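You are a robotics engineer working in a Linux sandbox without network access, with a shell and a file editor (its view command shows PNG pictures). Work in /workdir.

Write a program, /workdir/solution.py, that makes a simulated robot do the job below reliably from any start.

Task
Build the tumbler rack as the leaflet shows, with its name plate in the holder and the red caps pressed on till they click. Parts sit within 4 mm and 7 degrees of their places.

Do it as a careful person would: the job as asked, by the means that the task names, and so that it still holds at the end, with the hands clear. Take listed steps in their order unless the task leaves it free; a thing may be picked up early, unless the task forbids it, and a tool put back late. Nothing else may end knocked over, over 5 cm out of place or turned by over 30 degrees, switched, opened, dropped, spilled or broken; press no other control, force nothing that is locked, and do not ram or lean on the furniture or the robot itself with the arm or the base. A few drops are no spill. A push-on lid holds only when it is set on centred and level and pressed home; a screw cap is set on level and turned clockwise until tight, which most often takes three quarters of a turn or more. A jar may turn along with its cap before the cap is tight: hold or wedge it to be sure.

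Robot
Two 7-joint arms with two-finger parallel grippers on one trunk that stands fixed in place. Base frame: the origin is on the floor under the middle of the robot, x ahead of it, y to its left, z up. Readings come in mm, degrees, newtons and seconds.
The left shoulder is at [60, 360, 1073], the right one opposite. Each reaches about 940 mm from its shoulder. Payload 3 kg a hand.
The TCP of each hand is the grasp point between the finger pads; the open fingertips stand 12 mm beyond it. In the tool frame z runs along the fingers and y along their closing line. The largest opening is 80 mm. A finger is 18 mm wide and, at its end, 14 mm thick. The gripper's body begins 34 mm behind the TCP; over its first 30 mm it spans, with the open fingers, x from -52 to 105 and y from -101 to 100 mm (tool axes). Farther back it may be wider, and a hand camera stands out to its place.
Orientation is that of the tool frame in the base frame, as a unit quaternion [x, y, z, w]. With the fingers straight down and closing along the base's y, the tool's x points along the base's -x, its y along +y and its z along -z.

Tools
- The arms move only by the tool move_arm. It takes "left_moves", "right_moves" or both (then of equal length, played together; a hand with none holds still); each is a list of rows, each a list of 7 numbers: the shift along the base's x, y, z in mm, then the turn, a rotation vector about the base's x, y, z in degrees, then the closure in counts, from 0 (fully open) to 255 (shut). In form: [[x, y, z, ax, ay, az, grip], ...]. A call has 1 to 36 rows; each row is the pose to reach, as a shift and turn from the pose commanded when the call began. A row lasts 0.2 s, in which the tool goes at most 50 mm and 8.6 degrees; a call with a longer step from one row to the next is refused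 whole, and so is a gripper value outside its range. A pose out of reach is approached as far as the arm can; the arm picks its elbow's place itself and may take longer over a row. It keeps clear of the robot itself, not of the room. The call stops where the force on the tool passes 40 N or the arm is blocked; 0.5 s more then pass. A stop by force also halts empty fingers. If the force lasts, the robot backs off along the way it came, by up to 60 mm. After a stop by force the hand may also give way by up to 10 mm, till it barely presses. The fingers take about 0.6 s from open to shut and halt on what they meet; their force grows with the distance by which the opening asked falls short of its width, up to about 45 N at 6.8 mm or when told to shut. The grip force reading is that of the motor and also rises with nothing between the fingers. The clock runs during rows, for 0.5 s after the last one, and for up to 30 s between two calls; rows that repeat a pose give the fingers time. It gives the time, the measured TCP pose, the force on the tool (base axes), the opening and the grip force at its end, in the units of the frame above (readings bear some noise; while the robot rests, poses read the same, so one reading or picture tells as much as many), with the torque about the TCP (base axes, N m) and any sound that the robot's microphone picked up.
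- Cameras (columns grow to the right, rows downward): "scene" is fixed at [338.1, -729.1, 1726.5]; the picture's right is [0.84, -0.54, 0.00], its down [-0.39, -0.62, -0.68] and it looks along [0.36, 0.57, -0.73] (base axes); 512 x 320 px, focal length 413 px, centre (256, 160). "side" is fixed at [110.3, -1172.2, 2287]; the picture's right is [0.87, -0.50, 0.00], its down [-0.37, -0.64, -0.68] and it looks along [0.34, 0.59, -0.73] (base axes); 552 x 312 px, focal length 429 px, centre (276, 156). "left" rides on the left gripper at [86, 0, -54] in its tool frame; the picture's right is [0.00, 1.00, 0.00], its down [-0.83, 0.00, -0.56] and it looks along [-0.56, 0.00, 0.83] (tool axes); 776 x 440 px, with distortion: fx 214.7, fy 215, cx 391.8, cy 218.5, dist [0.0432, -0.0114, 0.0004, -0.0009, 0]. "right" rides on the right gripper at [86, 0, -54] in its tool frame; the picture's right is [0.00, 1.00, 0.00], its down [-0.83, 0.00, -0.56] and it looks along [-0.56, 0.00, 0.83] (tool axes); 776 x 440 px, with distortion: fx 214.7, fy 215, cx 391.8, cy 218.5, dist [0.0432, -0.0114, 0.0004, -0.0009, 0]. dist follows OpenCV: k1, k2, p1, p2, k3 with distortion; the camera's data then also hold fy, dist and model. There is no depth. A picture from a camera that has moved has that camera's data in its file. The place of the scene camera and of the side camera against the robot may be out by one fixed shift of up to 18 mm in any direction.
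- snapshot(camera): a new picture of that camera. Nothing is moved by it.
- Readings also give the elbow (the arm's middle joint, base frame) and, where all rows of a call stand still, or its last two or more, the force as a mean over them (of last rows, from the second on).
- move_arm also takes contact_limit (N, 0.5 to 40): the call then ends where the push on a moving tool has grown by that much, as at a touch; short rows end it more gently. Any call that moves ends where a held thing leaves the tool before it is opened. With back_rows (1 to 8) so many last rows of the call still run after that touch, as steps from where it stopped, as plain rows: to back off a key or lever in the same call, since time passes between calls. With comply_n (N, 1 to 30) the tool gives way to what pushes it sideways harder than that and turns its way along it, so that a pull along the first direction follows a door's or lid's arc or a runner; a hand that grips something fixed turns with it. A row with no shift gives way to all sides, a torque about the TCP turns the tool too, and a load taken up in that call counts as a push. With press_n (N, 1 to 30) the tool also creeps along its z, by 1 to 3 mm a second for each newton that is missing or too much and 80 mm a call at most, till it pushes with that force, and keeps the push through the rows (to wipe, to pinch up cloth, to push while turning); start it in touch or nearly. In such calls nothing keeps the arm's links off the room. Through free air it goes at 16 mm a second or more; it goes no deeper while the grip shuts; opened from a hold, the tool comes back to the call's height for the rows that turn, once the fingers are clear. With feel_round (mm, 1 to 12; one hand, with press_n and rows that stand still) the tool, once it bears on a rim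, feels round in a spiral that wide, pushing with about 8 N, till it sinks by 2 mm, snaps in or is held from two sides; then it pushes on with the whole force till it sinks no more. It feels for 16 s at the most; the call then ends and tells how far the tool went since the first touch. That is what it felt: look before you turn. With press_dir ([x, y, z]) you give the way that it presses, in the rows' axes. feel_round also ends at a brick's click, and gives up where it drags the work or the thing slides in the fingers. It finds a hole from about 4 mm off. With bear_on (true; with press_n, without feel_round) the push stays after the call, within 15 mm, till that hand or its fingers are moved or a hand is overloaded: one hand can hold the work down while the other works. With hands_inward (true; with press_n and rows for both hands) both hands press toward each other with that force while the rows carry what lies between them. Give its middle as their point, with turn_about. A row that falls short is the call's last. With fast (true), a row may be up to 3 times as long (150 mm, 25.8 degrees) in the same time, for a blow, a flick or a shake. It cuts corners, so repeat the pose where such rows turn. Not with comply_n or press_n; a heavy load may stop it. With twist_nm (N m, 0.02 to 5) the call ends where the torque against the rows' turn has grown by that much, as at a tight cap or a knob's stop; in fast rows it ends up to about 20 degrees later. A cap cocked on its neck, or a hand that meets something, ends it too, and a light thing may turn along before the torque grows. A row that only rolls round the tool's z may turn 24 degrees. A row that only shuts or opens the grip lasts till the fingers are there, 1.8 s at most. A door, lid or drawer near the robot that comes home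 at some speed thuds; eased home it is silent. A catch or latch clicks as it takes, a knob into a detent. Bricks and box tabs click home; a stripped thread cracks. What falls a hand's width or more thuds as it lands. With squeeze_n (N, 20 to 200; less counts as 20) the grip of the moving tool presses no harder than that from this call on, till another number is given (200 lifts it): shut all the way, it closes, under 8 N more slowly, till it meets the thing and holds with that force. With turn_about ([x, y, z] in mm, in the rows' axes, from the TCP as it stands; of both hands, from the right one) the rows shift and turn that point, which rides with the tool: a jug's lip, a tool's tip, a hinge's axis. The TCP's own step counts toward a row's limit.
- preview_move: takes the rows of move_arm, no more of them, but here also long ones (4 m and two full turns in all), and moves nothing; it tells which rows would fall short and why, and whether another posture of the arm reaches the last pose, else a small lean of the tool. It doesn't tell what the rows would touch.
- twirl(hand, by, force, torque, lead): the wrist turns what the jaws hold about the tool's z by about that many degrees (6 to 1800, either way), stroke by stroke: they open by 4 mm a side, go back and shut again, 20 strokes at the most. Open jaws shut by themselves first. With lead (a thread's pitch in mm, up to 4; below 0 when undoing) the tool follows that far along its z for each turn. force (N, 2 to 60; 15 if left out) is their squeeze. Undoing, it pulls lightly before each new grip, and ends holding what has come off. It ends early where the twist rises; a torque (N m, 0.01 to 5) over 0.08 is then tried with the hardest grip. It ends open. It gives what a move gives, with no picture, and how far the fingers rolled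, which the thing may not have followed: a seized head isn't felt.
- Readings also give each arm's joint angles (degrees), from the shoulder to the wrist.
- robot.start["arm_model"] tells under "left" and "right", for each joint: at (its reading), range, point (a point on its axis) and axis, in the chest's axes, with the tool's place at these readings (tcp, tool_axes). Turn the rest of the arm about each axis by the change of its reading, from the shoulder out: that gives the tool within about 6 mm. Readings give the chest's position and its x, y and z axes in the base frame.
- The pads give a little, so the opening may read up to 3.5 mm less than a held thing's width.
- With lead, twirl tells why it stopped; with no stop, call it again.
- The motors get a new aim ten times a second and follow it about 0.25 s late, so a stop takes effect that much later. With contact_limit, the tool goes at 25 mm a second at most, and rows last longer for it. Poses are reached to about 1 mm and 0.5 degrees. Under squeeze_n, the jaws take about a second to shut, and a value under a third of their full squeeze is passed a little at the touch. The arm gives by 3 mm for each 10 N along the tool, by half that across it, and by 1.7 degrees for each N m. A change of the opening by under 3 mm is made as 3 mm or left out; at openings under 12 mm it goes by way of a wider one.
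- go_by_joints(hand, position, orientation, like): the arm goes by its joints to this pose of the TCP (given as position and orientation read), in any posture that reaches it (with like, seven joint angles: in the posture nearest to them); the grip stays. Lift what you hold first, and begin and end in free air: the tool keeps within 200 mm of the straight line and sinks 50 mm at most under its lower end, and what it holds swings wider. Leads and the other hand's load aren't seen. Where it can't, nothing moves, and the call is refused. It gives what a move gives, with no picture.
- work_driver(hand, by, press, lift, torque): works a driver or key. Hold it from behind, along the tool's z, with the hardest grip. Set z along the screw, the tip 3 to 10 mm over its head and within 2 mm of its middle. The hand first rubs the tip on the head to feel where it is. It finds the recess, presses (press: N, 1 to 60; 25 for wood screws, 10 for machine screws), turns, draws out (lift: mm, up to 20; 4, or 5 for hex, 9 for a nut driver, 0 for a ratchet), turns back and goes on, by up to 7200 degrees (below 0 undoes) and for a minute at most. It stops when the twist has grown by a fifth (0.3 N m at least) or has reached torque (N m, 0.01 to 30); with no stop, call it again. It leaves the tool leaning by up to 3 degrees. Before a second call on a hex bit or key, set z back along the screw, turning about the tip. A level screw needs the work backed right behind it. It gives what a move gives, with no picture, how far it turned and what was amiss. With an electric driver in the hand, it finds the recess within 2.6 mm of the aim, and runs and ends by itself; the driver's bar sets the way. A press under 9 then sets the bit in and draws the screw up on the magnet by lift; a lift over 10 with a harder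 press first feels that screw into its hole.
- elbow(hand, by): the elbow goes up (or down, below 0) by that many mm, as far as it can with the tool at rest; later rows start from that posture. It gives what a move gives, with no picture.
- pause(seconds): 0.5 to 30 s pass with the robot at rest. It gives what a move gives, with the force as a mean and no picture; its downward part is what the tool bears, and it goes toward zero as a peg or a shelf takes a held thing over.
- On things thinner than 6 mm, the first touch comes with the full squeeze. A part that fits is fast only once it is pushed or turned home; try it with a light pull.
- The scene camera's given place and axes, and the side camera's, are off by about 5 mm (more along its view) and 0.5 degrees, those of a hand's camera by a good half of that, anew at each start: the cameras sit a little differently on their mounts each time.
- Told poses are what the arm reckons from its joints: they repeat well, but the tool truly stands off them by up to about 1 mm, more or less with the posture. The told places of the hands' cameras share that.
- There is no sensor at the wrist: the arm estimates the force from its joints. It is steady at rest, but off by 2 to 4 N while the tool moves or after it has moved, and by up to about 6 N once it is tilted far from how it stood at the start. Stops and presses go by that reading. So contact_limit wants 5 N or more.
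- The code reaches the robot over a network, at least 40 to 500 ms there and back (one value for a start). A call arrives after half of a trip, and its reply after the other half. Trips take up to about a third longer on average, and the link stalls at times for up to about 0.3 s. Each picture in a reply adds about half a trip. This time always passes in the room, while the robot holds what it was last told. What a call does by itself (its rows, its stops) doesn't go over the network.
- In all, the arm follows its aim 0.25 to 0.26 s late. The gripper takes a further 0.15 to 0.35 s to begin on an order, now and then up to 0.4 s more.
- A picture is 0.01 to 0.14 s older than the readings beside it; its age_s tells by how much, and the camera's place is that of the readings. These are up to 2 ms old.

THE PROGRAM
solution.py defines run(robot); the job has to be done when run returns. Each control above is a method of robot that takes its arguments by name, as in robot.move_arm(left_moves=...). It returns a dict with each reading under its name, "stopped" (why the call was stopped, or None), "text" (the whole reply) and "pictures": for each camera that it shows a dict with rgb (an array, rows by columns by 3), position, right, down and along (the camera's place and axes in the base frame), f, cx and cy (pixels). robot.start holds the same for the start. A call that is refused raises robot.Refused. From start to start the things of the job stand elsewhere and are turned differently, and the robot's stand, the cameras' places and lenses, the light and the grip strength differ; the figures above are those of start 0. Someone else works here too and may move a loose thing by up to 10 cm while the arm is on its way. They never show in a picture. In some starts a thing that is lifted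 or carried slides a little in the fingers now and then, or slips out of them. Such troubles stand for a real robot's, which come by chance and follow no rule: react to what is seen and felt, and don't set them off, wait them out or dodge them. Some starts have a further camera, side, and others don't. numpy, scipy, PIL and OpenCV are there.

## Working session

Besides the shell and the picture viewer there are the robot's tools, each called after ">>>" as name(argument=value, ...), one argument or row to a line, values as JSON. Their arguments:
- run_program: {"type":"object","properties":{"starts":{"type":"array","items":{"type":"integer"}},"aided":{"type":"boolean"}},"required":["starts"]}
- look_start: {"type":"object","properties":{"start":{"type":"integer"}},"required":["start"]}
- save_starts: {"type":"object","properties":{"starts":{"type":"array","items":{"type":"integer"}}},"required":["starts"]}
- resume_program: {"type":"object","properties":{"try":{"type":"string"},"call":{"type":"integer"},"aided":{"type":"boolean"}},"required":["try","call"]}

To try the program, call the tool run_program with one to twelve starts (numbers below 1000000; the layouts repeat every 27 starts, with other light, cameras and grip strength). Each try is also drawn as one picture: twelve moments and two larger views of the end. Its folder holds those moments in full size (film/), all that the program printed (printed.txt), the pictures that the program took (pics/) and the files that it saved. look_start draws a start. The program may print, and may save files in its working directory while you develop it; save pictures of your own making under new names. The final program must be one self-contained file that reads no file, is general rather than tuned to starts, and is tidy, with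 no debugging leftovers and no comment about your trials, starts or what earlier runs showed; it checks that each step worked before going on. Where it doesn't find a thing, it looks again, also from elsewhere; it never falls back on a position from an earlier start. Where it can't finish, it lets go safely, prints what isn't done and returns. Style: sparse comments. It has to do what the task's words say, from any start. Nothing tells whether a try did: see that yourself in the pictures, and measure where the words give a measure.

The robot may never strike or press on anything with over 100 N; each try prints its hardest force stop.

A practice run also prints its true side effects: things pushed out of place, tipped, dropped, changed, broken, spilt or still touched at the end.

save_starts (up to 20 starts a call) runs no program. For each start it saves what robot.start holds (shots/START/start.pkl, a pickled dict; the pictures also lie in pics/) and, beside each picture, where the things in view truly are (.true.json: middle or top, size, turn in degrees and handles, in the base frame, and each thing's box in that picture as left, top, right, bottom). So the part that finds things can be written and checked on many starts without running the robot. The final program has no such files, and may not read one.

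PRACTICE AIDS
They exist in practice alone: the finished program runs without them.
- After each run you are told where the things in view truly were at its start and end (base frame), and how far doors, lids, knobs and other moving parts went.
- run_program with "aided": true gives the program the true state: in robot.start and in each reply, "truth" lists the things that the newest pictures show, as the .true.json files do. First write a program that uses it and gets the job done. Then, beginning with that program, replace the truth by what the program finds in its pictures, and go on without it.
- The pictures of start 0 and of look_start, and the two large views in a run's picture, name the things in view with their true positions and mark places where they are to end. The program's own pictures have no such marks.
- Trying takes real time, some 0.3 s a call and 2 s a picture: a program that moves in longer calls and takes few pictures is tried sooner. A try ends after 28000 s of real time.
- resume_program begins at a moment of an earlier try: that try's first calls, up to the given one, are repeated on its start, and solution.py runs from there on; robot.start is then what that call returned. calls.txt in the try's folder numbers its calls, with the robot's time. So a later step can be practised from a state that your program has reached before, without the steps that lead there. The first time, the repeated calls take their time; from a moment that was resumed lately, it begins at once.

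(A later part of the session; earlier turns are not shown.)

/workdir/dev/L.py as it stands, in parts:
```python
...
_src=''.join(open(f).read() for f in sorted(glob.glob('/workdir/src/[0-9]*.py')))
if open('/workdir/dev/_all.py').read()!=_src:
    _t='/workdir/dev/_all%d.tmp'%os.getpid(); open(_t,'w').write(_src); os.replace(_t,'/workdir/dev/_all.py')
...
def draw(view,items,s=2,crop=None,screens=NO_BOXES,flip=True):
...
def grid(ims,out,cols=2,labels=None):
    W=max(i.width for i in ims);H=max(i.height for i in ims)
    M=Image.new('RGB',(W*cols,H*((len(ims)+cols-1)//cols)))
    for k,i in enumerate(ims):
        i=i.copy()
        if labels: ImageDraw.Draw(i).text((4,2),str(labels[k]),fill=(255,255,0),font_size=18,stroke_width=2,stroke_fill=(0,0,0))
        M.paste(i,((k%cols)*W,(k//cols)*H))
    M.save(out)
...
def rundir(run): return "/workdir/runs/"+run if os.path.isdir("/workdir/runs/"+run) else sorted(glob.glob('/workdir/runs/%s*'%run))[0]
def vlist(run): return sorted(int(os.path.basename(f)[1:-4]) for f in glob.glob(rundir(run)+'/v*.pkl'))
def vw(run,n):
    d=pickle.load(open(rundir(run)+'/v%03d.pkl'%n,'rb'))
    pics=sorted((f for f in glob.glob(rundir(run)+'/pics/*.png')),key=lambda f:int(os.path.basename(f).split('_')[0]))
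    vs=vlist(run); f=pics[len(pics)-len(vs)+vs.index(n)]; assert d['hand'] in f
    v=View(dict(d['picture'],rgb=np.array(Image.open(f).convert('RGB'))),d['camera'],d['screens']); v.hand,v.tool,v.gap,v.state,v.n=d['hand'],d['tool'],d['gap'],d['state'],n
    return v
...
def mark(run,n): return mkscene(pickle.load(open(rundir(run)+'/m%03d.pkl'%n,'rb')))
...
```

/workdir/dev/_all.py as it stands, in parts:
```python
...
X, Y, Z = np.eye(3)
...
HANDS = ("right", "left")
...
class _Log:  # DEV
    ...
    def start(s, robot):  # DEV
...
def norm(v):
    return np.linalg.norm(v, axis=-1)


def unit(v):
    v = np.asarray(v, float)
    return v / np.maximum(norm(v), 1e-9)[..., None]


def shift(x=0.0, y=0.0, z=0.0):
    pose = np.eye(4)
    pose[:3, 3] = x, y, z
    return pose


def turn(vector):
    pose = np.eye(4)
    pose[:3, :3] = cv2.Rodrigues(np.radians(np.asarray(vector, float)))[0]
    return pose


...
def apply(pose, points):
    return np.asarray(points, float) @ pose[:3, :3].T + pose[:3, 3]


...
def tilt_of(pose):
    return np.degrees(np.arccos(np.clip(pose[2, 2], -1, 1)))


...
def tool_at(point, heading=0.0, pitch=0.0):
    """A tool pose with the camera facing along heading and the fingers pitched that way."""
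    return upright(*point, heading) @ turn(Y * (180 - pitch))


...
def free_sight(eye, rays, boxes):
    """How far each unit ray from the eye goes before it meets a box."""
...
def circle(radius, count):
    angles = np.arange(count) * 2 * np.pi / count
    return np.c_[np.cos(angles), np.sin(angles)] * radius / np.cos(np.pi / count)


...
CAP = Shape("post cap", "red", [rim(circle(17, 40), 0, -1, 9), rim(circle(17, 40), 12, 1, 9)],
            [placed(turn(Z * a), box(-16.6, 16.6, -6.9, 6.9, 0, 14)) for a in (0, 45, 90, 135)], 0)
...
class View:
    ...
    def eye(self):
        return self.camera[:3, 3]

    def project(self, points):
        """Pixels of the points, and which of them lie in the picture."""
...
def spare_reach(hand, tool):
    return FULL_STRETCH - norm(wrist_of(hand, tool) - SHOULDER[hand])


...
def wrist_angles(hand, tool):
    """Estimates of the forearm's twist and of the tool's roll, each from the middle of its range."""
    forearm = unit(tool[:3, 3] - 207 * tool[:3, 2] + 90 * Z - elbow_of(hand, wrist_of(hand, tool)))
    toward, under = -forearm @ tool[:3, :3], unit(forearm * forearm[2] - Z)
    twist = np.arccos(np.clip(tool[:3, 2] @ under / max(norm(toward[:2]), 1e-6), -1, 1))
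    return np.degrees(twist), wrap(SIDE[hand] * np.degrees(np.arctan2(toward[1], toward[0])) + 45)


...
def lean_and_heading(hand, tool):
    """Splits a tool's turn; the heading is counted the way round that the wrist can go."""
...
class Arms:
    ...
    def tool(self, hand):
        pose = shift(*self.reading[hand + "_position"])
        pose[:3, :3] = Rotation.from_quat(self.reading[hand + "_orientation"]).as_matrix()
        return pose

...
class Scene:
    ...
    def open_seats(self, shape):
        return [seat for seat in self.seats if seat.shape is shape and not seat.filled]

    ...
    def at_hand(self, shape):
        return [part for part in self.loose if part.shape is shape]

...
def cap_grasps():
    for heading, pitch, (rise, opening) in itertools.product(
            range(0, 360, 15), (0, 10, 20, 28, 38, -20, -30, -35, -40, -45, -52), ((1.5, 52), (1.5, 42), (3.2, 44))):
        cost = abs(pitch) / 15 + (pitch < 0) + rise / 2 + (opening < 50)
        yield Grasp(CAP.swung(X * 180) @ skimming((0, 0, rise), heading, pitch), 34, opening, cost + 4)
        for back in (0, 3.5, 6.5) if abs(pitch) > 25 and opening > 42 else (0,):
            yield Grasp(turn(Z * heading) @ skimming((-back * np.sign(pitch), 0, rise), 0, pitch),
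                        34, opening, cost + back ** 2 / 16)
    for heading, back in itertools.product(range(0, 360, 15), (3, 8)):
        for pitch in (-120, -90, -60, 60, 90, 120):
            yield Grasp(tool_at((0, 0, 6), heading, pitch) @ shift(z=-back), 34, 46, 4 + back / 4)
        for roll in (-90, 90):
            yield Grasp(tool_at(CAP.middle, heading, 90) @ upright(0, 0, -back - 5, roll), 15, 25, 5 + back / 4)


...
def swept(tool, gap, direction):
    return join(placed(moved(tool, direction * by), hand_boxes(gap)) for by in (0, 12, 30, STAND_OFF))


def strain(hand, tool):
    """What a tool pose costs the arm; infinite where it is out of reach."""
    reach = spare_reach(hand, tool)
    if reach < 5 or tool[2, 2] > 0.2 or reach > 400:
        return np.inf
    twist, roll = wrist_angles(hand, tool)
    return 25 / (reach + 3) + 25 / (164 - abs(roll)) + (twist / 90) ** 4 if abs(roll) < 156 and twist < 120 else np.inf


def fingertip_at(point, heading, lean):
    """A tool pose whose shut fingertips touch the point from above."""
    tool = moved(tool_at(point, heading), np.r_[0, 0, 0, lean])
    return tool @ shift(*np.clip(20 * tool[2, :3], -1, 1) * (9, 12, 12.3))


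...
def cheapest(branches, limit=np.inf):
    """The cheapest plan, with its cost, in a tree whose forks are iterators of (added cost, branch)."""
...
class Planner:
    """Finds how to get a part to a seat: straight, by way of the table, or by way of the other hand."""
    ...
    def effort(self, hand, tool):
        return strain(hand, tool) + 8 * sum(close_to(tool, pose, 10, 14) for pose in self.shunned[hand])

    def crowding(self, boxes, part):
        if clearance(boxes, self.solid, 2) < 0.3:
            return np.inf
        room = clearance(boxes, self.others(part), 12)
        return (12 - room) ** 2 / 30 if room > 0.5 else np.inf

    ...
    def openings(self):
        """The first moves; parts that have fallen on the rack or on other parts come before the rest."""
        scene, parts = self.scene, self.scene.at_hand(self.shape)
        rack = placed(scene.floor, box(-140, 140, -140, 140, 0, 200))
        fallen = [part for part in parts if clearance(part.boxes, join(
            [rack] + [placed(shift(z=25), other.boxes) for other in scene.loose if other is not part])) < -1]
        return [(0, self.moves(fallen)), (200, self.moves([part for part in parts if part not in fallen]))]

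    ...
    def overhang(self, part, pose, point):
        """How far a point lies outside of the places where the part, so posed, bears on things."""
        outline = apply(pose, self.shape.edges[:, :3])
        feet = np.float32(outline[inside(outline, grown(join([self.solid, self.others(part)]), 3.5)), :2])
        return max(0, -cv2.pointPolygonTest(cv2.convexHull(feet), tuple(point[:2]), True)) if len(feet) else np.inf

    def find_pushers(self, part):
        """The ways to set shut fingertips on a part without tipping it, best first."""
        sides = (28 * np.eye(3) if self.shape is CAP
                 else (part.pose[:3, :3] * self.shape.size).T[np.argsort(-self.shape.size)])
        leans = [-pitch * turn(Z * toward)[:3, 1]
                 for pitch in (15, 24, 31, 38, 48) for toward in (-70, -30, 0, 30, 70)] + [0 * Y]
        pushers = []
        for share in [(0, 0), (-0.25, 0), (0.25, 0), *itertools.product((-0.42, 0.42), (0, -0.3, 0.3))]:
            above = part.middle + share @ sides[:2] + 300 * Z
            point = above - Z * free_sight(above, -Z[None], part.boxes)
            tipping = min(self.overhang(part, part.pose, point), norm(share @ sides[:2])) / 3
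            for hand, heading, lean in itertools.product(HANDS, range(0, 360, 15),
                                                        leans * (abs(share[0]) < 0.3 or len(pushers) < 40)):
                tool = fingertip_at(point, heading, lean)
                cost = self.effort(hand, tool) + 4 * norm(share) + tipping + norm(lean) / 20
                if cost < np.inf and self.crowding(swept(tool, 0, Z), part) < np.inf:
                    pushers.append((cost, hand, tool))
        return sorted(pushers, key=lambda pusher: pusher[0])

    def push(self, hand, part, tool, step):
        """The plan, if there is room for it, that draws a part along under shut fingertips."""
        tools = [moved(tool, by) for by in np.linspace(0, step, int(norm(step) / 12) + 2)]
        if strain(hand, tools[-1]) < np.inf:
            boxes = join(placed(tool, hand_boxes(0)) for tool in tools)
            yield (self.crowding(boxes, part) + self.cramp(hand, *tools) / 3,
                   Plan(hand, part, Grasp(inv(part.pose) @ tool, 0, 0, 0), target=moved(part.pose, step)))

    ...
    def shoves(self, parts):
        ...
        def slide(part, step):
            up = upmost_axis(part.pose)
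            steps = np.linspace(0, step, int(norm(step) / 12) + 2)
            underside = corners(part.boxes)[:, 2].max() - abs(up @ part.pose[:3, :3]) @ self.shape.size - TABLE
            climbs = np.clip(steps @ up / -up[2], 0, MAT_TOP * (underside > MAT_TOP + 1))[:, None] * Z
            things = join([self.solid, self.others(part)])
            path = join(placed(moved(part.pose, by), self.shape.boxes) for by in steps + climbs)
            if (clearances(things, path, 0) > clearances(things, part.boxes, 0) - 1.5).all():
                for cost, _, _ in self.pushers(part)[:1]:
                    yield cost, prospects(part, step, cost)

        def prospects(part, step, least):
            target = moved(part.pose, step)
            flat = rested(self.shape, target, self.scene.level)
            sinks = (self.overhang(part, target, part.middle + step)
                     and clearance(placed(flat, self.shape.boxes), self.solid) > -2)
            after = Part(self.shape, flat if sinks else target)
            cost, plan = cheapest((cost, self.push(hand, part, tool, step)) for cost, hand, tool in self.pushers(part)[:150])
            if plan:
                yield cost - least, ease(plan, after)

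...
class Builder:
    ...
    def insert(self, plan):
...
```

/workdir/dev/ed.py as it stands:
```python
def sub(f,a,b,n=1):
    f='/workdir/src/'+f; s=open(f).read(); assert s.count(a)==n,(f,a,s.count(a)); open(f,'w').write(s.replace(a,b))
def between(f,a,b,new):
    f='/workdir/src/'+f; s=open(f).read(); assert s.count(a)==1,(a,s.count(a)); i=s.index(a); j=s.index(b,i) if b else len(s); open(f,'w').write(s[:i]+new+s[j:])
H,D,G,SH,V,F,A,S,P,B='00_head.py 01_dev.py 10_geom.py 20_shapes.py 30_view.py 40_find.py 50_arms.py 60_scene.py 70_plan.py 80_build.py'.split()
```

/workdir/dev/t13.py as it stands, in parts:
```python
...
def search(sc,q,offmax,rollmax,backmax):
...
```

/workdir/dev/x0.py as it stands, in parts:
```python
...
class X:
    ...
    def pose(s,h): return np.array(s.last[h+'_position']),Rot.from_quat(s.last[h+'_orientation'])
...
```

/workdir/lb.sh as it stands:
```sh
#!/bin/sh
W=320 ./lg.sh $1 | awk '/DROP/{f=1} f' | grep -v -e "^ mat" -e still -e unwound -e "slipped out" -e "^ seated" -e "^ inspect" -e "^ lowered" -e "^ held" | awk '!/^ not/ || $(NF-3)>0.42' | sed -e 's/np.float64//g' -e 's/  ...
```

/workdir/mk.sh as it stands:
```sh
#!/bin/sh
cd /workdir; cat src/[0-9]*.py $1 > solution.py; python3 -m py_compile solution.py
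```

```bash
cd /workdir; grep -n "^CAP\|def cap_shape\|def make_cap" -A8 src/20_shapes.py | cut -c1-200 | head -30; cat > dev/t70.py <<'E'
from L import *
def arr(s): return np.array(s.split(),float)
rows=[]
for f in sorted(glob.glob('/workdir/runs/0[23]*/log.txt')):
    L=open(f).read().split('\n'); run=f.split('/')[3]; n=int(re.search(r'start(\d+)',run)[1])
    for i,l in enumerate(L):
        m=re.match(r'PLAN post cap (\w+) [\d.]+ from \[(.*?)\] yaw \S+ tilt (\S+) to \[(.*?)\].*SHOVE grasp \[(.*?)\] \(0, 0\) \[(.*?)\]',l)
        if m:
            a,b=arr(m[2]),arr(m[4]); drag=None; res=None; t=None; c=np.zeros(3)
            for k in L[i+1:i+60]:
                if k.startswith('PLAN'): break
                if 'confirm' in k: c=arr(re.search(r'\[(.*?)\]',k)[1])[:3]
                if "'contact_limit': 6" in k: t=re.search(r'\[(.*?)\] \[(.*?)\] err \[(.*?)\]',k)
                if 'press_n' in k: drag=re.search(r'err \[(.*?)\] F \[(.*?)\]',k)
                q=re.match(r'  found post cap \[(.*?)\]',k)
                if q and np.linalg.norm(arr(q[1])-a)<120 and res is None: res=arr(q[1])
            if drag and res is not None and t:
                lh=arr(t[2]); tool=shift(*(arr(t[1])+arr(t[3])[:3]))@turn(np.r_[lh[:2],0])@tool_at((0,0,0),lh[2])
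                tip=apply(tool,-np.clip(20*tool[2,:3],-1,1)*(9,12,12.3)); d=unit(b-a); off=tip-a-c
                rows.append((float(m[3])>3,round(-off@d,1),round(np.cross(d,off)[2],1),round(off[2],1),'eff %.2f'%((res-a)@d/norm(b-a)),run,n%27,a.round(),m[3],lh))
for r in sorted(rows,key=lambda r:r[:2]): print(*r)
E
cd dev; python3 t70.py | sed -e 's/  */ /g' -e 's/\.\]/]/g' -e 's/\. / /g'; grep -h "preview" ../runs/0[23]*/log.txt | grep -v "other arm" | sed -e 's/.*(row [0-9]*: //' | cut -c1-60 | sed -e 's/short by.*//' | sort | uniq -c
```

```text
129:CAP = Shape("post cap", "red", [rim(circle(17, 40), 0, -1, 9), rim(circle(17, 40), 12, 1, 9)],
130-            [placed(turn(Z * a), box(-16.6, 16.6, -6.9, 6.9, 0, 14)) for a in (0, 45, 90, 135)], 0)
131-MAT = Shape("mat", None, [prism(rectangle(-149, 149, -129, 129), 0, MAT_TOP, 6)], [box(-149, 149, -129, 129, 0, MAT_TOP)])
132-PANELS = (WALL, LOWER, UPPER)
133-STEPS = (PLATE, POST, *PANELS, CAP)
134-
135-
False -13.3 4.8 13.1 eff -0.01 036_start876 12 [ 933 -380 741] 0.0 [-19 -33 90]
False -13.2 4.2 12.9 eff -0.01 036_start876 12 [ 932 -379 740] 0.0 [-15 -27 90]
False -12.1 5.3 13.0 eff -0.02 036_start876 12 [ 932 -379 740] 0.0 [-15 -27 90]
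False -11.6 -8.4 12.6 eff -0.01 036_start876 12 [ 931 -379 740] 0.0 [-16 -27 -90]
False -11.4 -8.6 12.5 eff 0.03 035_start565 25 [ 913 -487 740] 0.1 [-19 -33 105]
False -11.4 -0.1 14.2 eff -0.03 035_start565 25 [ 904 -487 740] 0.1 [-19 -33 105]
False -11.2 -8.2 13.4 eff 0.22 035_start565 25 [ 912 -487 740] 0.0 [-12 -21 105]
False -10.8 -2.1 15.1 eff -0.00 036_start876 12 [ 934 -380 740] 0.0 [-19 -33 105]
False -10.6 -3.5 14.5 eff 0.01 036_start876 12 [ 932 -379 740] 0.0 [-15 -27 105]
False -7.1 0.5 15.1 eff 0.63 036_start876 12 [ 934 -380 740] 0.0 [-19 -33 105]
False -6.9 -0.8 15.3 eff 0.22 027_start66 12 [ 922 -376 740] 0.0 [-19 -33 105]
False -6.2 -1.9 15.4 eff 1.00 027_start66 12 [ 909 -376 740] 0.1 [-16 -27 105]
False -0.6 0.6 15.6 eff 0.95 027_start73 19 [ 929 -366 748] 0.1 [-19 -33 105]
False -0.3 7.0 15.1 eff 0.88 036_start876 12 [ 912 -376 740] 0.0 [-15 -27 105]
False -0.1 -0.4 15.0 eff 0.94 027_start74 20 [ 916 -319 748] 0.1 [ 0 -31 135]
False -0.0 0.3 14.8 eff 0.96 033_start1 1 [ 920 -391 748] 0.0 [-19 -33 120]
False 0.1 -1.0 14.9 eff 0.91 027_start74 20 [ 906 -302 748] 0.1 [ 0 -31 30]
False 0.2 0.2 15.1 eff 1.02 027_start66 12 [ 875 -385 740] 0.0 [-15 -27 105]
False 0.2 -0.9 14.7 eff 0.98 027_start74 20 [ 907 -303 748] 0.1 [ -0 -31 0]
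False 0.2 0.4 14.3 eff 0.94 027_start74 20 [ 901 -284 748] 0.0 [ -0 -31 -0]
False 0.2 -0.1 14.9 eff 1.12 036_start876 12 [ 876 -174 748] 0.0 [ -0 -24 90]
False 0.5 0.5 15.6 eff 0.82 027_start73 19 [ 896 -363 748] 0.0 [-15 -27 90]
False 0.7 -0.2 15.2 eff 0.91 027_start66 12 [ 873 -173 748] 0.0 [ 0 -24 90]
False 0.7 -0.0 14.3 eff 1.04 029_start1 1 [ 921 -391 748] 0.0 [-19 -33 120]
False 0.8 -0.3 15.0 eff 0.93 023_start52 25 [ 914 -487 740] 0.0 [-15 -27 90]
False 0.9 0.0 15.8 eff 0.61 029_start12 12 [ 873 -172 748] 0.0 [ 0 -24 90]
False 11.6 -8.2 14.1 eff 0.98 035_start565 25 [ 905 -487 740] 0.1 [-19 -33 105]
True -12.0 -6.5 13.7 eff 0.03 036_start876 12 [ 932 -373 745] 14.5 [-15 -27 90]
True -10.9 4.9 11.4 eff -0.14 036_start876 12 [ 928 -372 746] 14.5 [-19 -33 105]
True -5.6 0.2 16.7 eff -0.02 033_start10 10 [ 938 -422 746] 10.6 [-19 -33 150]
True -5.3 4.5 15.6 eff -0.04 036_start876 12 [ 925 -375 746] 16.5 [-15 -27 90]
True -5.0 0.1 18.3 eff -0.11 033_start10 10 [ 936 -423 746] 15.2 [ 0 -38 136]
True -4.6 2.4 17.3 eff 0.11 027_start74 20 [ 932 -329 746] 17.1 [-19 -33 150]
True -4.2 5.4 14.7 eff 0.23 027_start66 12 [ 924 -375 745] 16.7 [-15 -27 90]
True -3.6 4.2 15.6 eff -0.01 036_start992 20 [ 935 -329 746] 12.7 [-19 -33 150]
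True -3.5 2.4 17.7 eff -0.30 036_start992 20 [ 928 -331 747] 22.7 [ -0 -31 119]
True -3.2 3.9 17.7 eff 0.02 033_start20 20 [ 932 -330 746] 16.8 [-19 -33 150]
True -2.9 2.8 17.9 eff -0.06 027_start74 20 [ 929 -330 747] 19.9 [ 0 -31 120]
True -2.7 2.7 18.0 eff -0.12 033_start20 20 [ 928 -331 747] 20.1 [ 0 -31 119]
True -1.9 1.5 15.7 eff 0.26 027_start73 19 [ 878 -372 747] 24.3 [-15 -27 90]
True -1.2 2.0 -1.7 eff 1.07 032_start0 0 [ 822 -143 759] 160.4 [ 29 -11 -75]
True -0.4 3.3 14.9 eff 0.24 027_start73 19 [ 883 -373 747] 25.6 [-12 -21 105]
True -0.0 1.5 13.6 eff -0.01 027_start66 12 [ 922 -370 746] 14.9 [-19 -33 105]
True 0.5 2.0 13.8 eff 0.84 027_start73 19 [ 874 -375 747] 18.8 [-15 -27 105]
True 0.5 3.8 1.9 eff 1.07 032_start0 0 [ 807 -159 760] 155.6 [23 -8 75]
True 0.5 1.7 15.5 eff 0.02 036_start876 12 [ 928 -371 745] 15.9 [-19 -33 105]
True 1.0 1.5 15.0 eff 0.95 027_start73 19 [ 858 -370 746] 19.7 [ -7 -13 105]
True 1.5 -0.2 14.5 eff 0.74 027_start77 23 [ 933 -440 746] 14.5 [ -0 -38 0]
True 1.9 2.8 13.8 eff 0.78 035_start626 5 [ 938 -379 746] 12.8 [ 0 -38 -1]
True 2.0 -1.1 14.4 eff 0.69 033_start16 16 [ 637 -153 748] 24.0 [ 29 -11 88]
True 2.2 3.2 13.5 eff 0.89 033_start23 23 [ 933 -440 747] 13.4 [ 0 -37 -1]
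True 2.3 -0.5 14.1 eff 0.84 027_start74 20 [ 932 -324 747] 17.3 [ 0 -38 135]
True 3.1 0.8 13.4 eff 0.98 022_start48 21 [ 926 -413 747] 20.0 [-19 -33 105]
      1 joint 1 at its end (1 is at the shoulder); 
      1 joint 1, 2 at its end (1 is at the shoulder); 
      1 joint 1, 2, 5 at its end (1 is at the shoulder); 
      2 joint 1, 5 at its end (1 is at the shoulder); 
      1 joint 2, 7 at its end (1 is at the shoulder); 
      1 joint 5, 6 at its end (1 is at the shoulder); 
      2 joint 7 at its end (1 is at the shoulder); 
```

```bash
cd /workdir; cat > /tmp/e.py <<'E'
import sys; sys.path.insert(0,'/workdir/dev')
from ed import *
sub(P,'''    for heading, pitch, (rise, opening) in itertools.product(
            range(0, 360, 15), (0, 10, 20, 28, 38, -20, -30, -35, -40, -45, -52), ((1.5, 52), (1.5, 42), (3.2, 44))):
''','''    pitches = (0, 10, 20, 28, 38, 46, -20, -30, -35, -40, -45, -52, -57, -62)
    for heading, pitch, (rise, opening) in itertools.product(range(0, 360, 15), pitches, ((1.5, 52), (1.5, 42), (3.2, 44))):
''')
between(P,'''        sides = (28 * np.eye(3) if self.shape is CAP''','''    def push(self''','''        middle, sides = part.middle, (part.pose[:3, :3] * self.shape.size).T[np.argsort(-self.shape.size)[:2]]
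        shares = [(0, 0), (-0.25, 0), (0.25, 0), *itertools.product((-0.42, 0.42), (0, -0.3, 0.3))]
        if self.shape is CAP:
            middle, sides, shares = middle + 7 * part.pose[2, 2] * part.pose[:3, 2], 34 * np.eye(2, 3), circle(0.12, 6)
        leans = [-pitch * turn(Z * toward)[:3, 1]
                 for pitch in (15, 24, 31, 38, 48) for toward in (-70, -30, 0, 30, 70)] + [0 * Y]
        pushers = []
        for share in [(0, 0), *shares]:
            above = middle + share @ sides + 300 * Z
            point = above - Z * free_sight(above, -Z[None], part.boxes)
            tipping = min(self.overhang(part, part.pose, point), norm(share @ sides)) / 3
            for hand, heading, lean in itertools.product(HANDS, range(0, 360, 15),
                                                        leans * (abs(share[0]) < 0.3 or len(pushers) < 40)):
                tool = fingertip_at(point, heading, lean)
                cost = self.effort(hand, tool) + 4 * norm(share) + tipping + norm(lean) / 20
                if cost < np.inf and self.crowding(swept(tool, 0, Z), part) < np.inf:
                    pushers.append((cost, hand, tool, share @ sides))
        return sorted(pushers, key=lambda pusher: pusher[0])

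''')
sub(P,"shares = [(0, 0), (-0.25, 0), (0.25, 0),","shares = [(-0.25, 0), (0.25, 0),")
sub(P,'''                for cost, _, _ in self.pushers(part)[:1]:''','''                for cost, *_ in self.pushers(part)[:1]:''')
sub(P,'''            cost, plan = cheapest((cost, self.push(hand, part, tool, step)) for cost, hand, tool in self.pushers(part)[:150])
''','''            domed = self.shape is CAP  # fingertips slide off unless they bear behind its top
            ways = [(cost + 3 * domed * max(offset @ unit(step) + 2, 0), self.push(hand, part, tool, step))
                    for cost, hand, tool, offset in self.pushers(part)]
            cost, plan = cheapest(sorted(ways, key=lambda option: option[0])[:150])
''')
sub(P,'''    if reach < 5 or tool[2, 2] > 0.2 or reach > 400:
        return np.inf
    twist, roll = wrist_angles(hand, tool)
    return 25 / (reach + 3) + 25 / (164 - abs(roll)) + (twist / 90) ** 4 if abs(roll) < 156 and twist < 120 else np.inf
''','''    if reach < 2.5 or tool[2, 2] > 0.2 or reach > 400:
        return np.inf
    twist, roll = wrist_angles(hand, tool)
    stretch = 25 / (reach + 3) + 3 * max(5 - reach, 0)
    return stretch + 25 / (164 - abs(roll)) + (twist / 90) ** 4 if abs(roll) < 156 and twist < 120 else np.inf
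''')
E
python3 /tmp/e.py; ./mk.sh; cat > dev/t71.py <<'E'
from L import *
seen=set()
for d in sorted(glob.glob('/workdir/runs/0[23]*/log.txt'))[::-1]:
    run=d.split('/')[3]; n=int(run.split('start')[1])%27
    if n not in (1,5,10,12,19,20,21,23,25) or run<'027': continue
    ms=sorted(int(os.path.basename(f)[1:-4]) for f in glob.glob(rundir(run)+'/m*.pkl'))
    for m in ms:
        try: sc=mark(run,m)
        except Exception: continue
        caps=sc.at_hand(CAP)
        if len(sc.open_seats(CAP))==1 and len(caps)==1 and caps[0].pose[0,3]>905:
            t=time.time(); P=Planner(sc,CAP,{h:[] for h in HANDS}); c,p=cheapest(P.openings()); part=caps[0]
            if p:
                tool=part.pose@p.grasp.pose; tip=apply(tool,-np.clip(20*tool[2,:3],-1,1)*(9,12,12.3)); st=(p.target-part.pose)[:3,3]
                print(run,'L%d'%n,part.pose[:3,3].round(),round(tilt_of(part.pose)),'%.1f'%c,'SHOVE %s behind %.1f'%(st.round(),-(tip-part.pose[:3,3])@unit(st)) if not p.grasp.width else 'seat' if p.seat else 'spot',lean_and_heading(p.hand,tool)[[0,1,3]].round(),'spare %.1f'%spare_reach(p.hand,tool),'pitch %.0f'%(180-tilt_of(p.grasp.pose)),'%.0fs'%(time.time()-t),flush=True)
            else: print(run,n,part.pose[:3,3].round(),'NONE')
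            break
E
cd dev; time python3 t71.py | sed -e 's/  */ /g' -e 's/\.\]/]/g' -e 's/\. / /g'
```

```text
Traceback (most recent call last):
  File "/workdir/dev/t71.py", line 12, in <module>
    t=time.time(); P=Planner(sc,CAP,{h:[] for h in HANDS}); c,p=cheapest(P.openings()); part=caps[0]
                                                                ~~~~~~~~^^^^^^^^^^^^^^
  File "/workdir/dev/_all.py", line 1579, in cheapest
    for extra, further in branch:
                          ^^^^^^
  File "/workdir/dev/_all.py", line 1637, in moves
    shove = cheapest(self.shoves(lying), hardship - 3)[1] if hardship > (11 if self.shape in PANELS else 9) else None
            ~~~~~~~~^^^^^^^^^^^^^^^^^^^^^^^^^^^^^^^^^^
  File "/workdir/dev/_all.py", line 1579, in cheapest
    for extra, further in branch:
                          ^^^^^^
  File "/workdir/dev/_all.py", line 1760, in slide
    for cost, *_ in self.pushers(part)[:1]:
                    ~~~~~~~~~~~~^^^^^^
  File "/workdir/dev/_all.py", line 1722, in find_pushers
    leans * (abs(share[0]) < 0.3 or len(pushers) < 40)):
    ~~~~~~^~~~~~~~~~~~~~~~~~~~~~~~~~~~~~~~~~~~~~~~~~~~
TypeError: can't multiply sequence by non-int of type 'numpy.bool'

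real	0m1.108s
user	0m1.273s
sys	0m0.034s
```

```bash
cd /workdir; cat > /tmp/e.py <<'E'
import sys; sys.path.insert(0,'/workdir/dev')
from ed import *
sub(P,'''            for hand, heading, lean in itertools.product(HANDS, range(0, 360, 15),
                                                        leans * (abs(share[0]) < 0.3 or len(pushers) < 40)):
''','''            for hand, heading, lean in itertools.product(HANDS, range(0, 360, 15), leans):
''')
sub(P,'''        for share in [(0, 0), *shares]:
''','''        for share in [(0, 0), *shares]:
            if abs(share[0]) > 0.3 and len(pushers) >= 40:
                break
''')
E
python3 /tmp/e.py; ./mk.sh; cd dev; time python3 t71.py | sed -e 's/  */ /g' -e 's/\.\]/]/g' -e 's/\. / /g'
```

```text
036_start992 L20 [ 928 -331 747] 23 215.5 seat [-12 -33 169] spare 10.7 pitch 57 4s
036_start876 L12 [ 925 -375 745] 16 200.0 SHOVE [-20 0 0] behind 2.1 [-19 -33 90] spare 12.4 pitch 47 6s
036_start847 L10 [ 935 -423 744] 17 215.7 seat [ -7 -34 171] spare 7.8 pitch 52 0s
036_start1022 L23 [ 931 -439 747] 17 212.0 seat [ -9 -34 171] spare 6.9 pitch 52 3s
035_start685 L10 [ 936 -423 744] 16 215.1 seat [-12 -34 166] spare 6.1 pitch 52 0s
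035_start626 L5 [ 938 -379 746] 13 210.2 seat [ -2 -33 1] spare 6.8 pitch 46 1s
035_start565 L25 [ 913 -487 740] 0 200.0 SHOVE [-35 0 0] behind 2.3 [-15 -27 90] spare 6.5 pitch 31 7s
033_start20 L20 [ 928 -331 747] 20 221.7 spot [-16 -35 165] spare 9.1 pitch 57 10s
033_start10 L10 [ 936 -423 746] 15 214.0 seat [ -7 -36 170] spare 5.9 pitch 52 2s
029_start1 L1 [ 921 -391 748] 0 210.3 seat [-28 -28 135] spare 7.1 pitch 40 4s
027_start77 L23 [ 933 -440 746] 14 210.3 seat [ -5 -32 -2] spare 6.3 pitch 46 1s
027_start74 L20 [ 929 -330 747] 20 222.0 spot [-18 -34 163] spare 7.0 pitch 57 9s
027_start73 L19 [ 929 -366 748] 0 200.0 SHOVE [-14 14 0] behind 4.5 [-19 -33 105] spare 6.6 pitch 38 7s
027_start66 L12 [ 924 -375 745] 17 200.0 SHOVE [-20 0 0] behind 2.0 [-19 -33 90] spare 13.0 pitch 47 8s
027_start64 L10 [ 937 -422 744] 17 214.9 seat [ -6 -34 170] spare 5.6 pitch 52 0s
027_start55 L1 [ 920 -391 748] 0 208.2 seat [-20 -29 145] spare 14.8 pitch 35 1s
real	1m6.116s
user	1m6.027s
sys	0m0.057s
```

```bash
cd /workdir; for r in 876 818; do grep -B4 "SETBACK the fingers did not" runs/036_start$r/log.txt | grep -v view | sed -e 's/  */ /g' -e 's/np.float64//g' | cut -c1-250; echo; done; grep -B60 -A12 "SETBACK no way is found to bring the next post cap" runs/036_start789/log.txt | grep -e PLAN -e held -e lowered -e "contact_limit': 10" -e register -e " plan" | sed -e 's/  */ /g' -e 's/np.float64//g' | cut -c1-200; tail -40 runs/036_start789/log.txt | grep -e PLAN -e held -e lowered -e "contact_limit': 10" -e register -e " plan" | sed -e 's/  */ /g' -e 's/np.float64//g' | cut -c1-200
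```

```text
 confirm post cap 0.88 33 0.96 [-0.9 -1.8 -0.4 -0.1 -0.1 -0.2]
 #342 t562 l 3 [ 592.4 -195.9 775.6] [ -0. -0. -41.] err [ 0.3 -0.5 -0.1 0.1 -0.1 0.1] F [ 1.7 -1.5 -0.3] M gap 51.70 q [ 39 65 12 61 -14 55 11] 
 #343 t564 l 2 [ 592.4 -195.9 753.4] [ -0. -0. -41.] err [ 0.9 0.7 7.3 0.1 -0.1 0.1] F [ 1.8 -1.5 0.7] M [-0.12, 0.05, 0.11] gap 51.70 q [ 39 67 12 60 -14 54 11] {'contact_limit': 8} stopped in row 2 (left hand): the force on the tool changed by as m
SETBACK the fingers did not get round the post cap 
--
 confirm post cap 0.88 32 1.00 [-0.8 -1.2 -0.4 -0.1 0.1 0.2]
 #358 t592 l 3 [ 592. -195.5 775.7] [ -0. 0. -136.] err [-0. -0.5 0.3 0. -0.1 -0.3] F [ 1.1 -0.8 0.6] M gap 51.70 q [ 34 66 20 61 -22 56 -82] 
 #359 t594 l 2 [ 592. -195.5 753.5] [ -0. 0. -136.] err [ 0.5 0.2 7.4 -0.1 -0.3 0.3] F [ 0.2 -0.9 0.3] M [-0.12, -0.13, 0.23] gap 51.70 q [ 35 68 19 60 -22 56 -81] {'contact_limit': 8} stopped in row 2 (left hand): the force on the tool changed by as
SETBACK the fingers did not get round the post cap 

 confirm corner post 0.85 128 1.00 [ 0.2 -0.4 0.3 0.1 0.2 0.2]
 #98 t154 r 2 [ 907.7 -494.2 869.6] [ 4. -30. 7.] err [ 0.1 -0.1 -0.1 0.2 -0.1 -0. ] F [ 0.3 -2.7 1.9] M gap 36.80 q [-12 61 4 62 11 28 -27] 
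 #99 t157 r 2 [ 907.7 -494.2 831.6] [ 4. -30. 7.] err [ 0.6 -0. 8.2 -0.3 -0.1 -0.1] F [ 0.5 -2.7 -0.7] M [0.26, -0.12, 0.19] gap 36.80 q [-12 65 4 60 11 27 -27] {'contact_limit': 8} stopped in row 2 (right hand): the force on the tool changed by as m
SETBACK the fingers did not get round the corner post 

 register right 0.54 0.42 1029 [ 0.4 0.5 -0.3 0. 0.3 -0.1]
 register again right 0.53 0.46 1026 [-0.6 -0.1 0.2 0. 0.2 -0. ]
 held 0.73 [72.7] 28 [-1.3 0. -0.5 0.2 -1.4 -0.1] [1.5 0.4 0.7 0.7 2. 0.8] [0. 0. 0.]
 #468 t930 r 2 [ 585.5 -116.4 856.3] [ 9. -25. 20.] err [ 0.3 0.1 11.7 0.3 -0.5 0. ] F [-1.2 0. 1.1] M [-0.13, -0.05, 0.06] gap 32.50 q [ 33 21 -8 138 -5 -5 11] {'contact_limit': 10} stopped in row 2 
 lowered [ 0.5 0.2 8.8 0.3 -0.5 0. ]
 plan post cap right 0.31 from [ 586.1 -116.9 865.6] yaw 64.9 tilt 0.1 to [ 586.8 -115.9 844. ] yaw 65.0 tilt 0.0 seat grasp [-0.8 0.8 14.8] (32, 80.0) [ 9. -25. 0. 20.] [ 9. -25. 0. 20.] 309.25 305.3
 register right 0.54 0.44 1025 [-0.3 -0.3 -0.2 0.1 0.4 -0.1]
 register again right 0.54 0.44 1025 [-0.7 0.1 -0.2 0.1 0.4 -0. ]
 register again left 0.60 0.44 1430 [-0.3 0.4 1.2 0. 0. 0. ]
 held 0.76 [69.2 80.6] 48 [ 0. 0.1 0.2 -0. 0. 0. ] [0.9 0.4 0.4 0.7 1.2 0.8] [-0. 0. -0.1 0. 0. 0.1]
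 #478 t945 r 2 [ 585.8 -116.7 856.3] [ 9. -25. 19.] err [ 0.5 0.4 11.3 0.2 0.1 -0. ] F [-1.8 -0.9 -2.9] M [-0.14, -0.2, 0.05] gap 32.50 q [ 31 21 -7 137 -4 -4 10] {'contact_limit': 10} stopped in row 
 lowered [ 0.5 0.5 8.3 0.2 0.1 -0. ]
 plan post cap right 0.48 from [ 587. -115.6 865.5] yaw 64.9 tilt 0.7 to [ 587. -116.2 844. ] yaw 49.9 tilt 0.0 seat grasp [-0.9 0.8 15. ] (32, 80.0) [ 9. -24. 0. 20.] [ 2. -27. 0. 5.] 306.61 301.29
 register right 0.49 0.44 932 [-0.8 0.2 0.1 0.1 0.1 0.1]
 register again right 0.49 0.42 930 [-0.1 0. 0.2 0.1 0.1 -0. ]
 register again left 0.61 0.42 1214 [ 1. 0.9 1.1 0.1 -0. 0. ]
 held 0.79 [64.8 89.1] 48 [ 0.2 -0.3 -0.1 0. 0.3 0. ] [0.9 0.4 0.4 0.6 1.2 0.8] [-0. 0. -0.1 0. -0.1 0.1]
 #489 t967 r 2 [ 585.6 -116.2 856.2] [ 2. -27. 5.] err [ 0.4 0. 11.8 -0.4 -0. -0.3] F [-2.1 -0.6 -2.3] M [-0.15, -0.3, 0.21] gap 32.20 q [ 57 24 -31 136 -4 -2 31] {'contact_limit': 10} stopped in row 
 lowered [ 0.4 -0.1 8.8 -0.4 -0. -0.3]
 plan post cap right 0.79 from [ 586.3 -117. 864.7] yaw 49.7 tilt 0.4 to [ 586.7 -116.3 844. ] yaw 140.0 tilt 0.0 seat grasp [-0.6 0.9 15. ] (32, 80.0) [ 2. -27. 0. 4.] [27. 2. -0. 95.] 304.59 250.49
 register right 0.58 0.49 878 [-0.3 -1.8 0.3 -0.2 0.2 0.1]
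 register again right 0.58 0.46 876 [-0.4 -0.5 0.4 -0.2 0.2 0. ]
 register again left 0.64 0.62 1137 [ 0.2 1.5 0.7 0.2 0. -0. ]
 held 0.66 [50.5 76.6] 47 [ 0.9 0.1 -1.2 -0.4 -1.8 0.2] [0.9 0.4 0.3 0.7 1.2 0.8] [ 0. -0. 0.1 0. -0. -0.1]
 #500 t991 r 2 [ 586.8 -117.6 856.6] [25. 2. 95.] err [ 0.2 0.1 11.5 -0.6 0.2 0.2] F [ 0.3 -0.3 -1.4] M [0.04, 0.01, 0.28] gap 32.20 q [-23 30 44 125 8 28 -86] {'contact_limit': 10} stopped in row 2 (
 lowered [ 0.1 -0.1 8.5 -0.6 0.2 0.2]
 register right 0.59 0.44 1735 [-1.3 0.8 1.3 -0. 0.1 0.2]
PLAN post cap right 201.52 from [ 759.9 -188.7 744.8] yaw -4.2 tilt 19.4 to [ 586.1 -117.6 844. ] yaw -9.6 tilt 0.0 seat grasp [ 0. 0. 13.8] (34, 52) [19. -1. 0. 86.] [ 0. -0. 0. 80.] 90.43 227.91
 register right 0.64 0.62 639 [ 2.1 1. -0.2 0. -0. -0.2]
PLAN post cap right 202.54 from [ 794.9 -151.9 740.3] yaw 7.7 tilt 0.0 to [ 587.9 -116.2 844. ] yaw 5.2 tilt 0.0 seat grasp [ 0. 0. 15.2] (34, 52) [10. 1. -0. 98.] [10. 1. -0. 95.] 38.08 236.59
 plan post cap right 0.31 from [ 795. -150.7 766.7] yaw 7.7 tilt 0.3 to [ 587.9 -116.2 844. ] yaw 5.2 tilt 0.0 seat grasp [-0. 0.1 15.8] (32, 80.0) [10. 1. -0. 98.] [10. 1. -0. 96.] 42.49 236.81
 register right 0.61 0.42 912 [-0.6 -1.8 0.1 -0.3 0.2 -0.3]
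 register again right 0.61 0.42 912 [-0.3 -0.6 0.1 -0.3 0.2 -0. ]
 register again left 0.64 0.62 1154 [ 0. 0.3 0.6 0.1 -0.1 0. ]
 held 0.63 [68.8 58.3] 45 [ 1.2 -0.3 -1.8 -0. -2.2 0. ] [0.7 0.4 0.4 0.8 1.6 0.8] [ 0. -0. 0. 0.1 -0. -0. ]
 #539 t1076 r 2 [ 586.4 -115.1 856.2] [ 8. 1. 95.] err [-0.6 1. 4.4 0. 0. -0.2] F [0.2 1.7 0.4] M [-0.08, 0.15, 0.15] gap 32.50 q [-14 29 37 122 -16 34 -62] {'contact_limit': 10} stopped in row 2 (rig
 lowered [-0.7 1. 1.4 0. 0. -0.2]
```

```bash
cd /workdir; grep -n "PLAN post cap" runs/036_start789/log.txt | sed -e 's/  */ /g' | cut -c1-220; cat > /tmp/p.py <<'E'
import sys; sys.path.insert(0,'/workdir/dev')
from L import *
run='036_start789'
vs=[n for n in vlist(run) if 455<n<545]
print(vs)
sel=[n for n in vs if 455<n<480 or 533<n<540]
ims=[]
for n in sel:
    v=vw(run,n); p=v.project(np.array([[587,-116,858.]]) if n>462 else np.array([[818,-201,750.]]))
    p=p[0] if isinstance(p,tuple) else p; u,w=np.ravel(p)[:2]
    ims.append(draw(v,[],s=4,crop=(u-75,w-60,u+75,w+60)))
grid(ims,'/tmp/a.png',3,sel)
E
python3 /tmp/p.py
```

```text
608:PLAN post cap right 205.92 from [ 818.3 -201. 747.3] yaw -2.5 tilt 21.5 to [801.1 139.8 844. ] yaw -54.8 tilt 0.0 seat grasp [ 0. 0. 16.8] (34, 52) [ 16. -15. 0. 75.] [ 13. -36. 0. 20.] 75.13 12.36
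633:PLAN post cap right 203.33 from [ 814.3 -453.6 748. ] yaw -19.2 tilt 0.0 to [818.2 -95.2 844. ] yaw -10.4 tilt 0.0 seat grasp [ 0. 0. 16.2] (34, 52) [ -7. -19. 0. -19.] [ -4. -20. 0. -10.] 94.65 59.72
657:PLAN post cap right 202.99 from [ 833. -307.1 747.8] yaw -16.8 tilt 0.0 to [566.6 118.3 844. ] yaw -9.9 tilt 0.0 seat grasp [ 0. 0. 13.8] (34, 52) [-0. -0. 0. -2.] [ 0. -0. 0. 5.] 24.69 110.55
681:PLAN post cap right 206.12 from [ 919.1 -419.7 747.7] yaw 15.2 tilt 0.1 to [ 586. -116.5 844. ] yaw 65.1 tilt 0.0 seat grasp [ 0. 0. 16.6] (34, 52) [-14. -24. 0. -30.] [ 10. -26. 0. 20.] 6.46 308.17
764:PLAN post cap right 201.52 from [ 759.9 -188.7 744.8] yaw -4.2 tilt 19.4 to [ 586.1 -117.6 844. ] yaw -9.6 tilt 0.0 seat grasp [ 0. 0. 13.8] (34, 52) [19. -1. 0. 86.] [ 0. -0. 0. 80.] 90.43 227.91
781:PLAN post cap right 202.54 from [ 794.9 -151.9 740.3] yaw 7.7 tilt 0.0 to [ 587.9 -116.2 844. ] yaw 5.2 tilt 0.0 seat grasp [ 0. 0. 15.2] (34, 52) [10. 1. -0. 98.] [10. 1. -0. 95.] 38.08 236.59
[458, 466, 475, 476, 486, 487, 497, 498, 507, 509, 511, 516, 518, 520, 522, 526, 536, 537]
```

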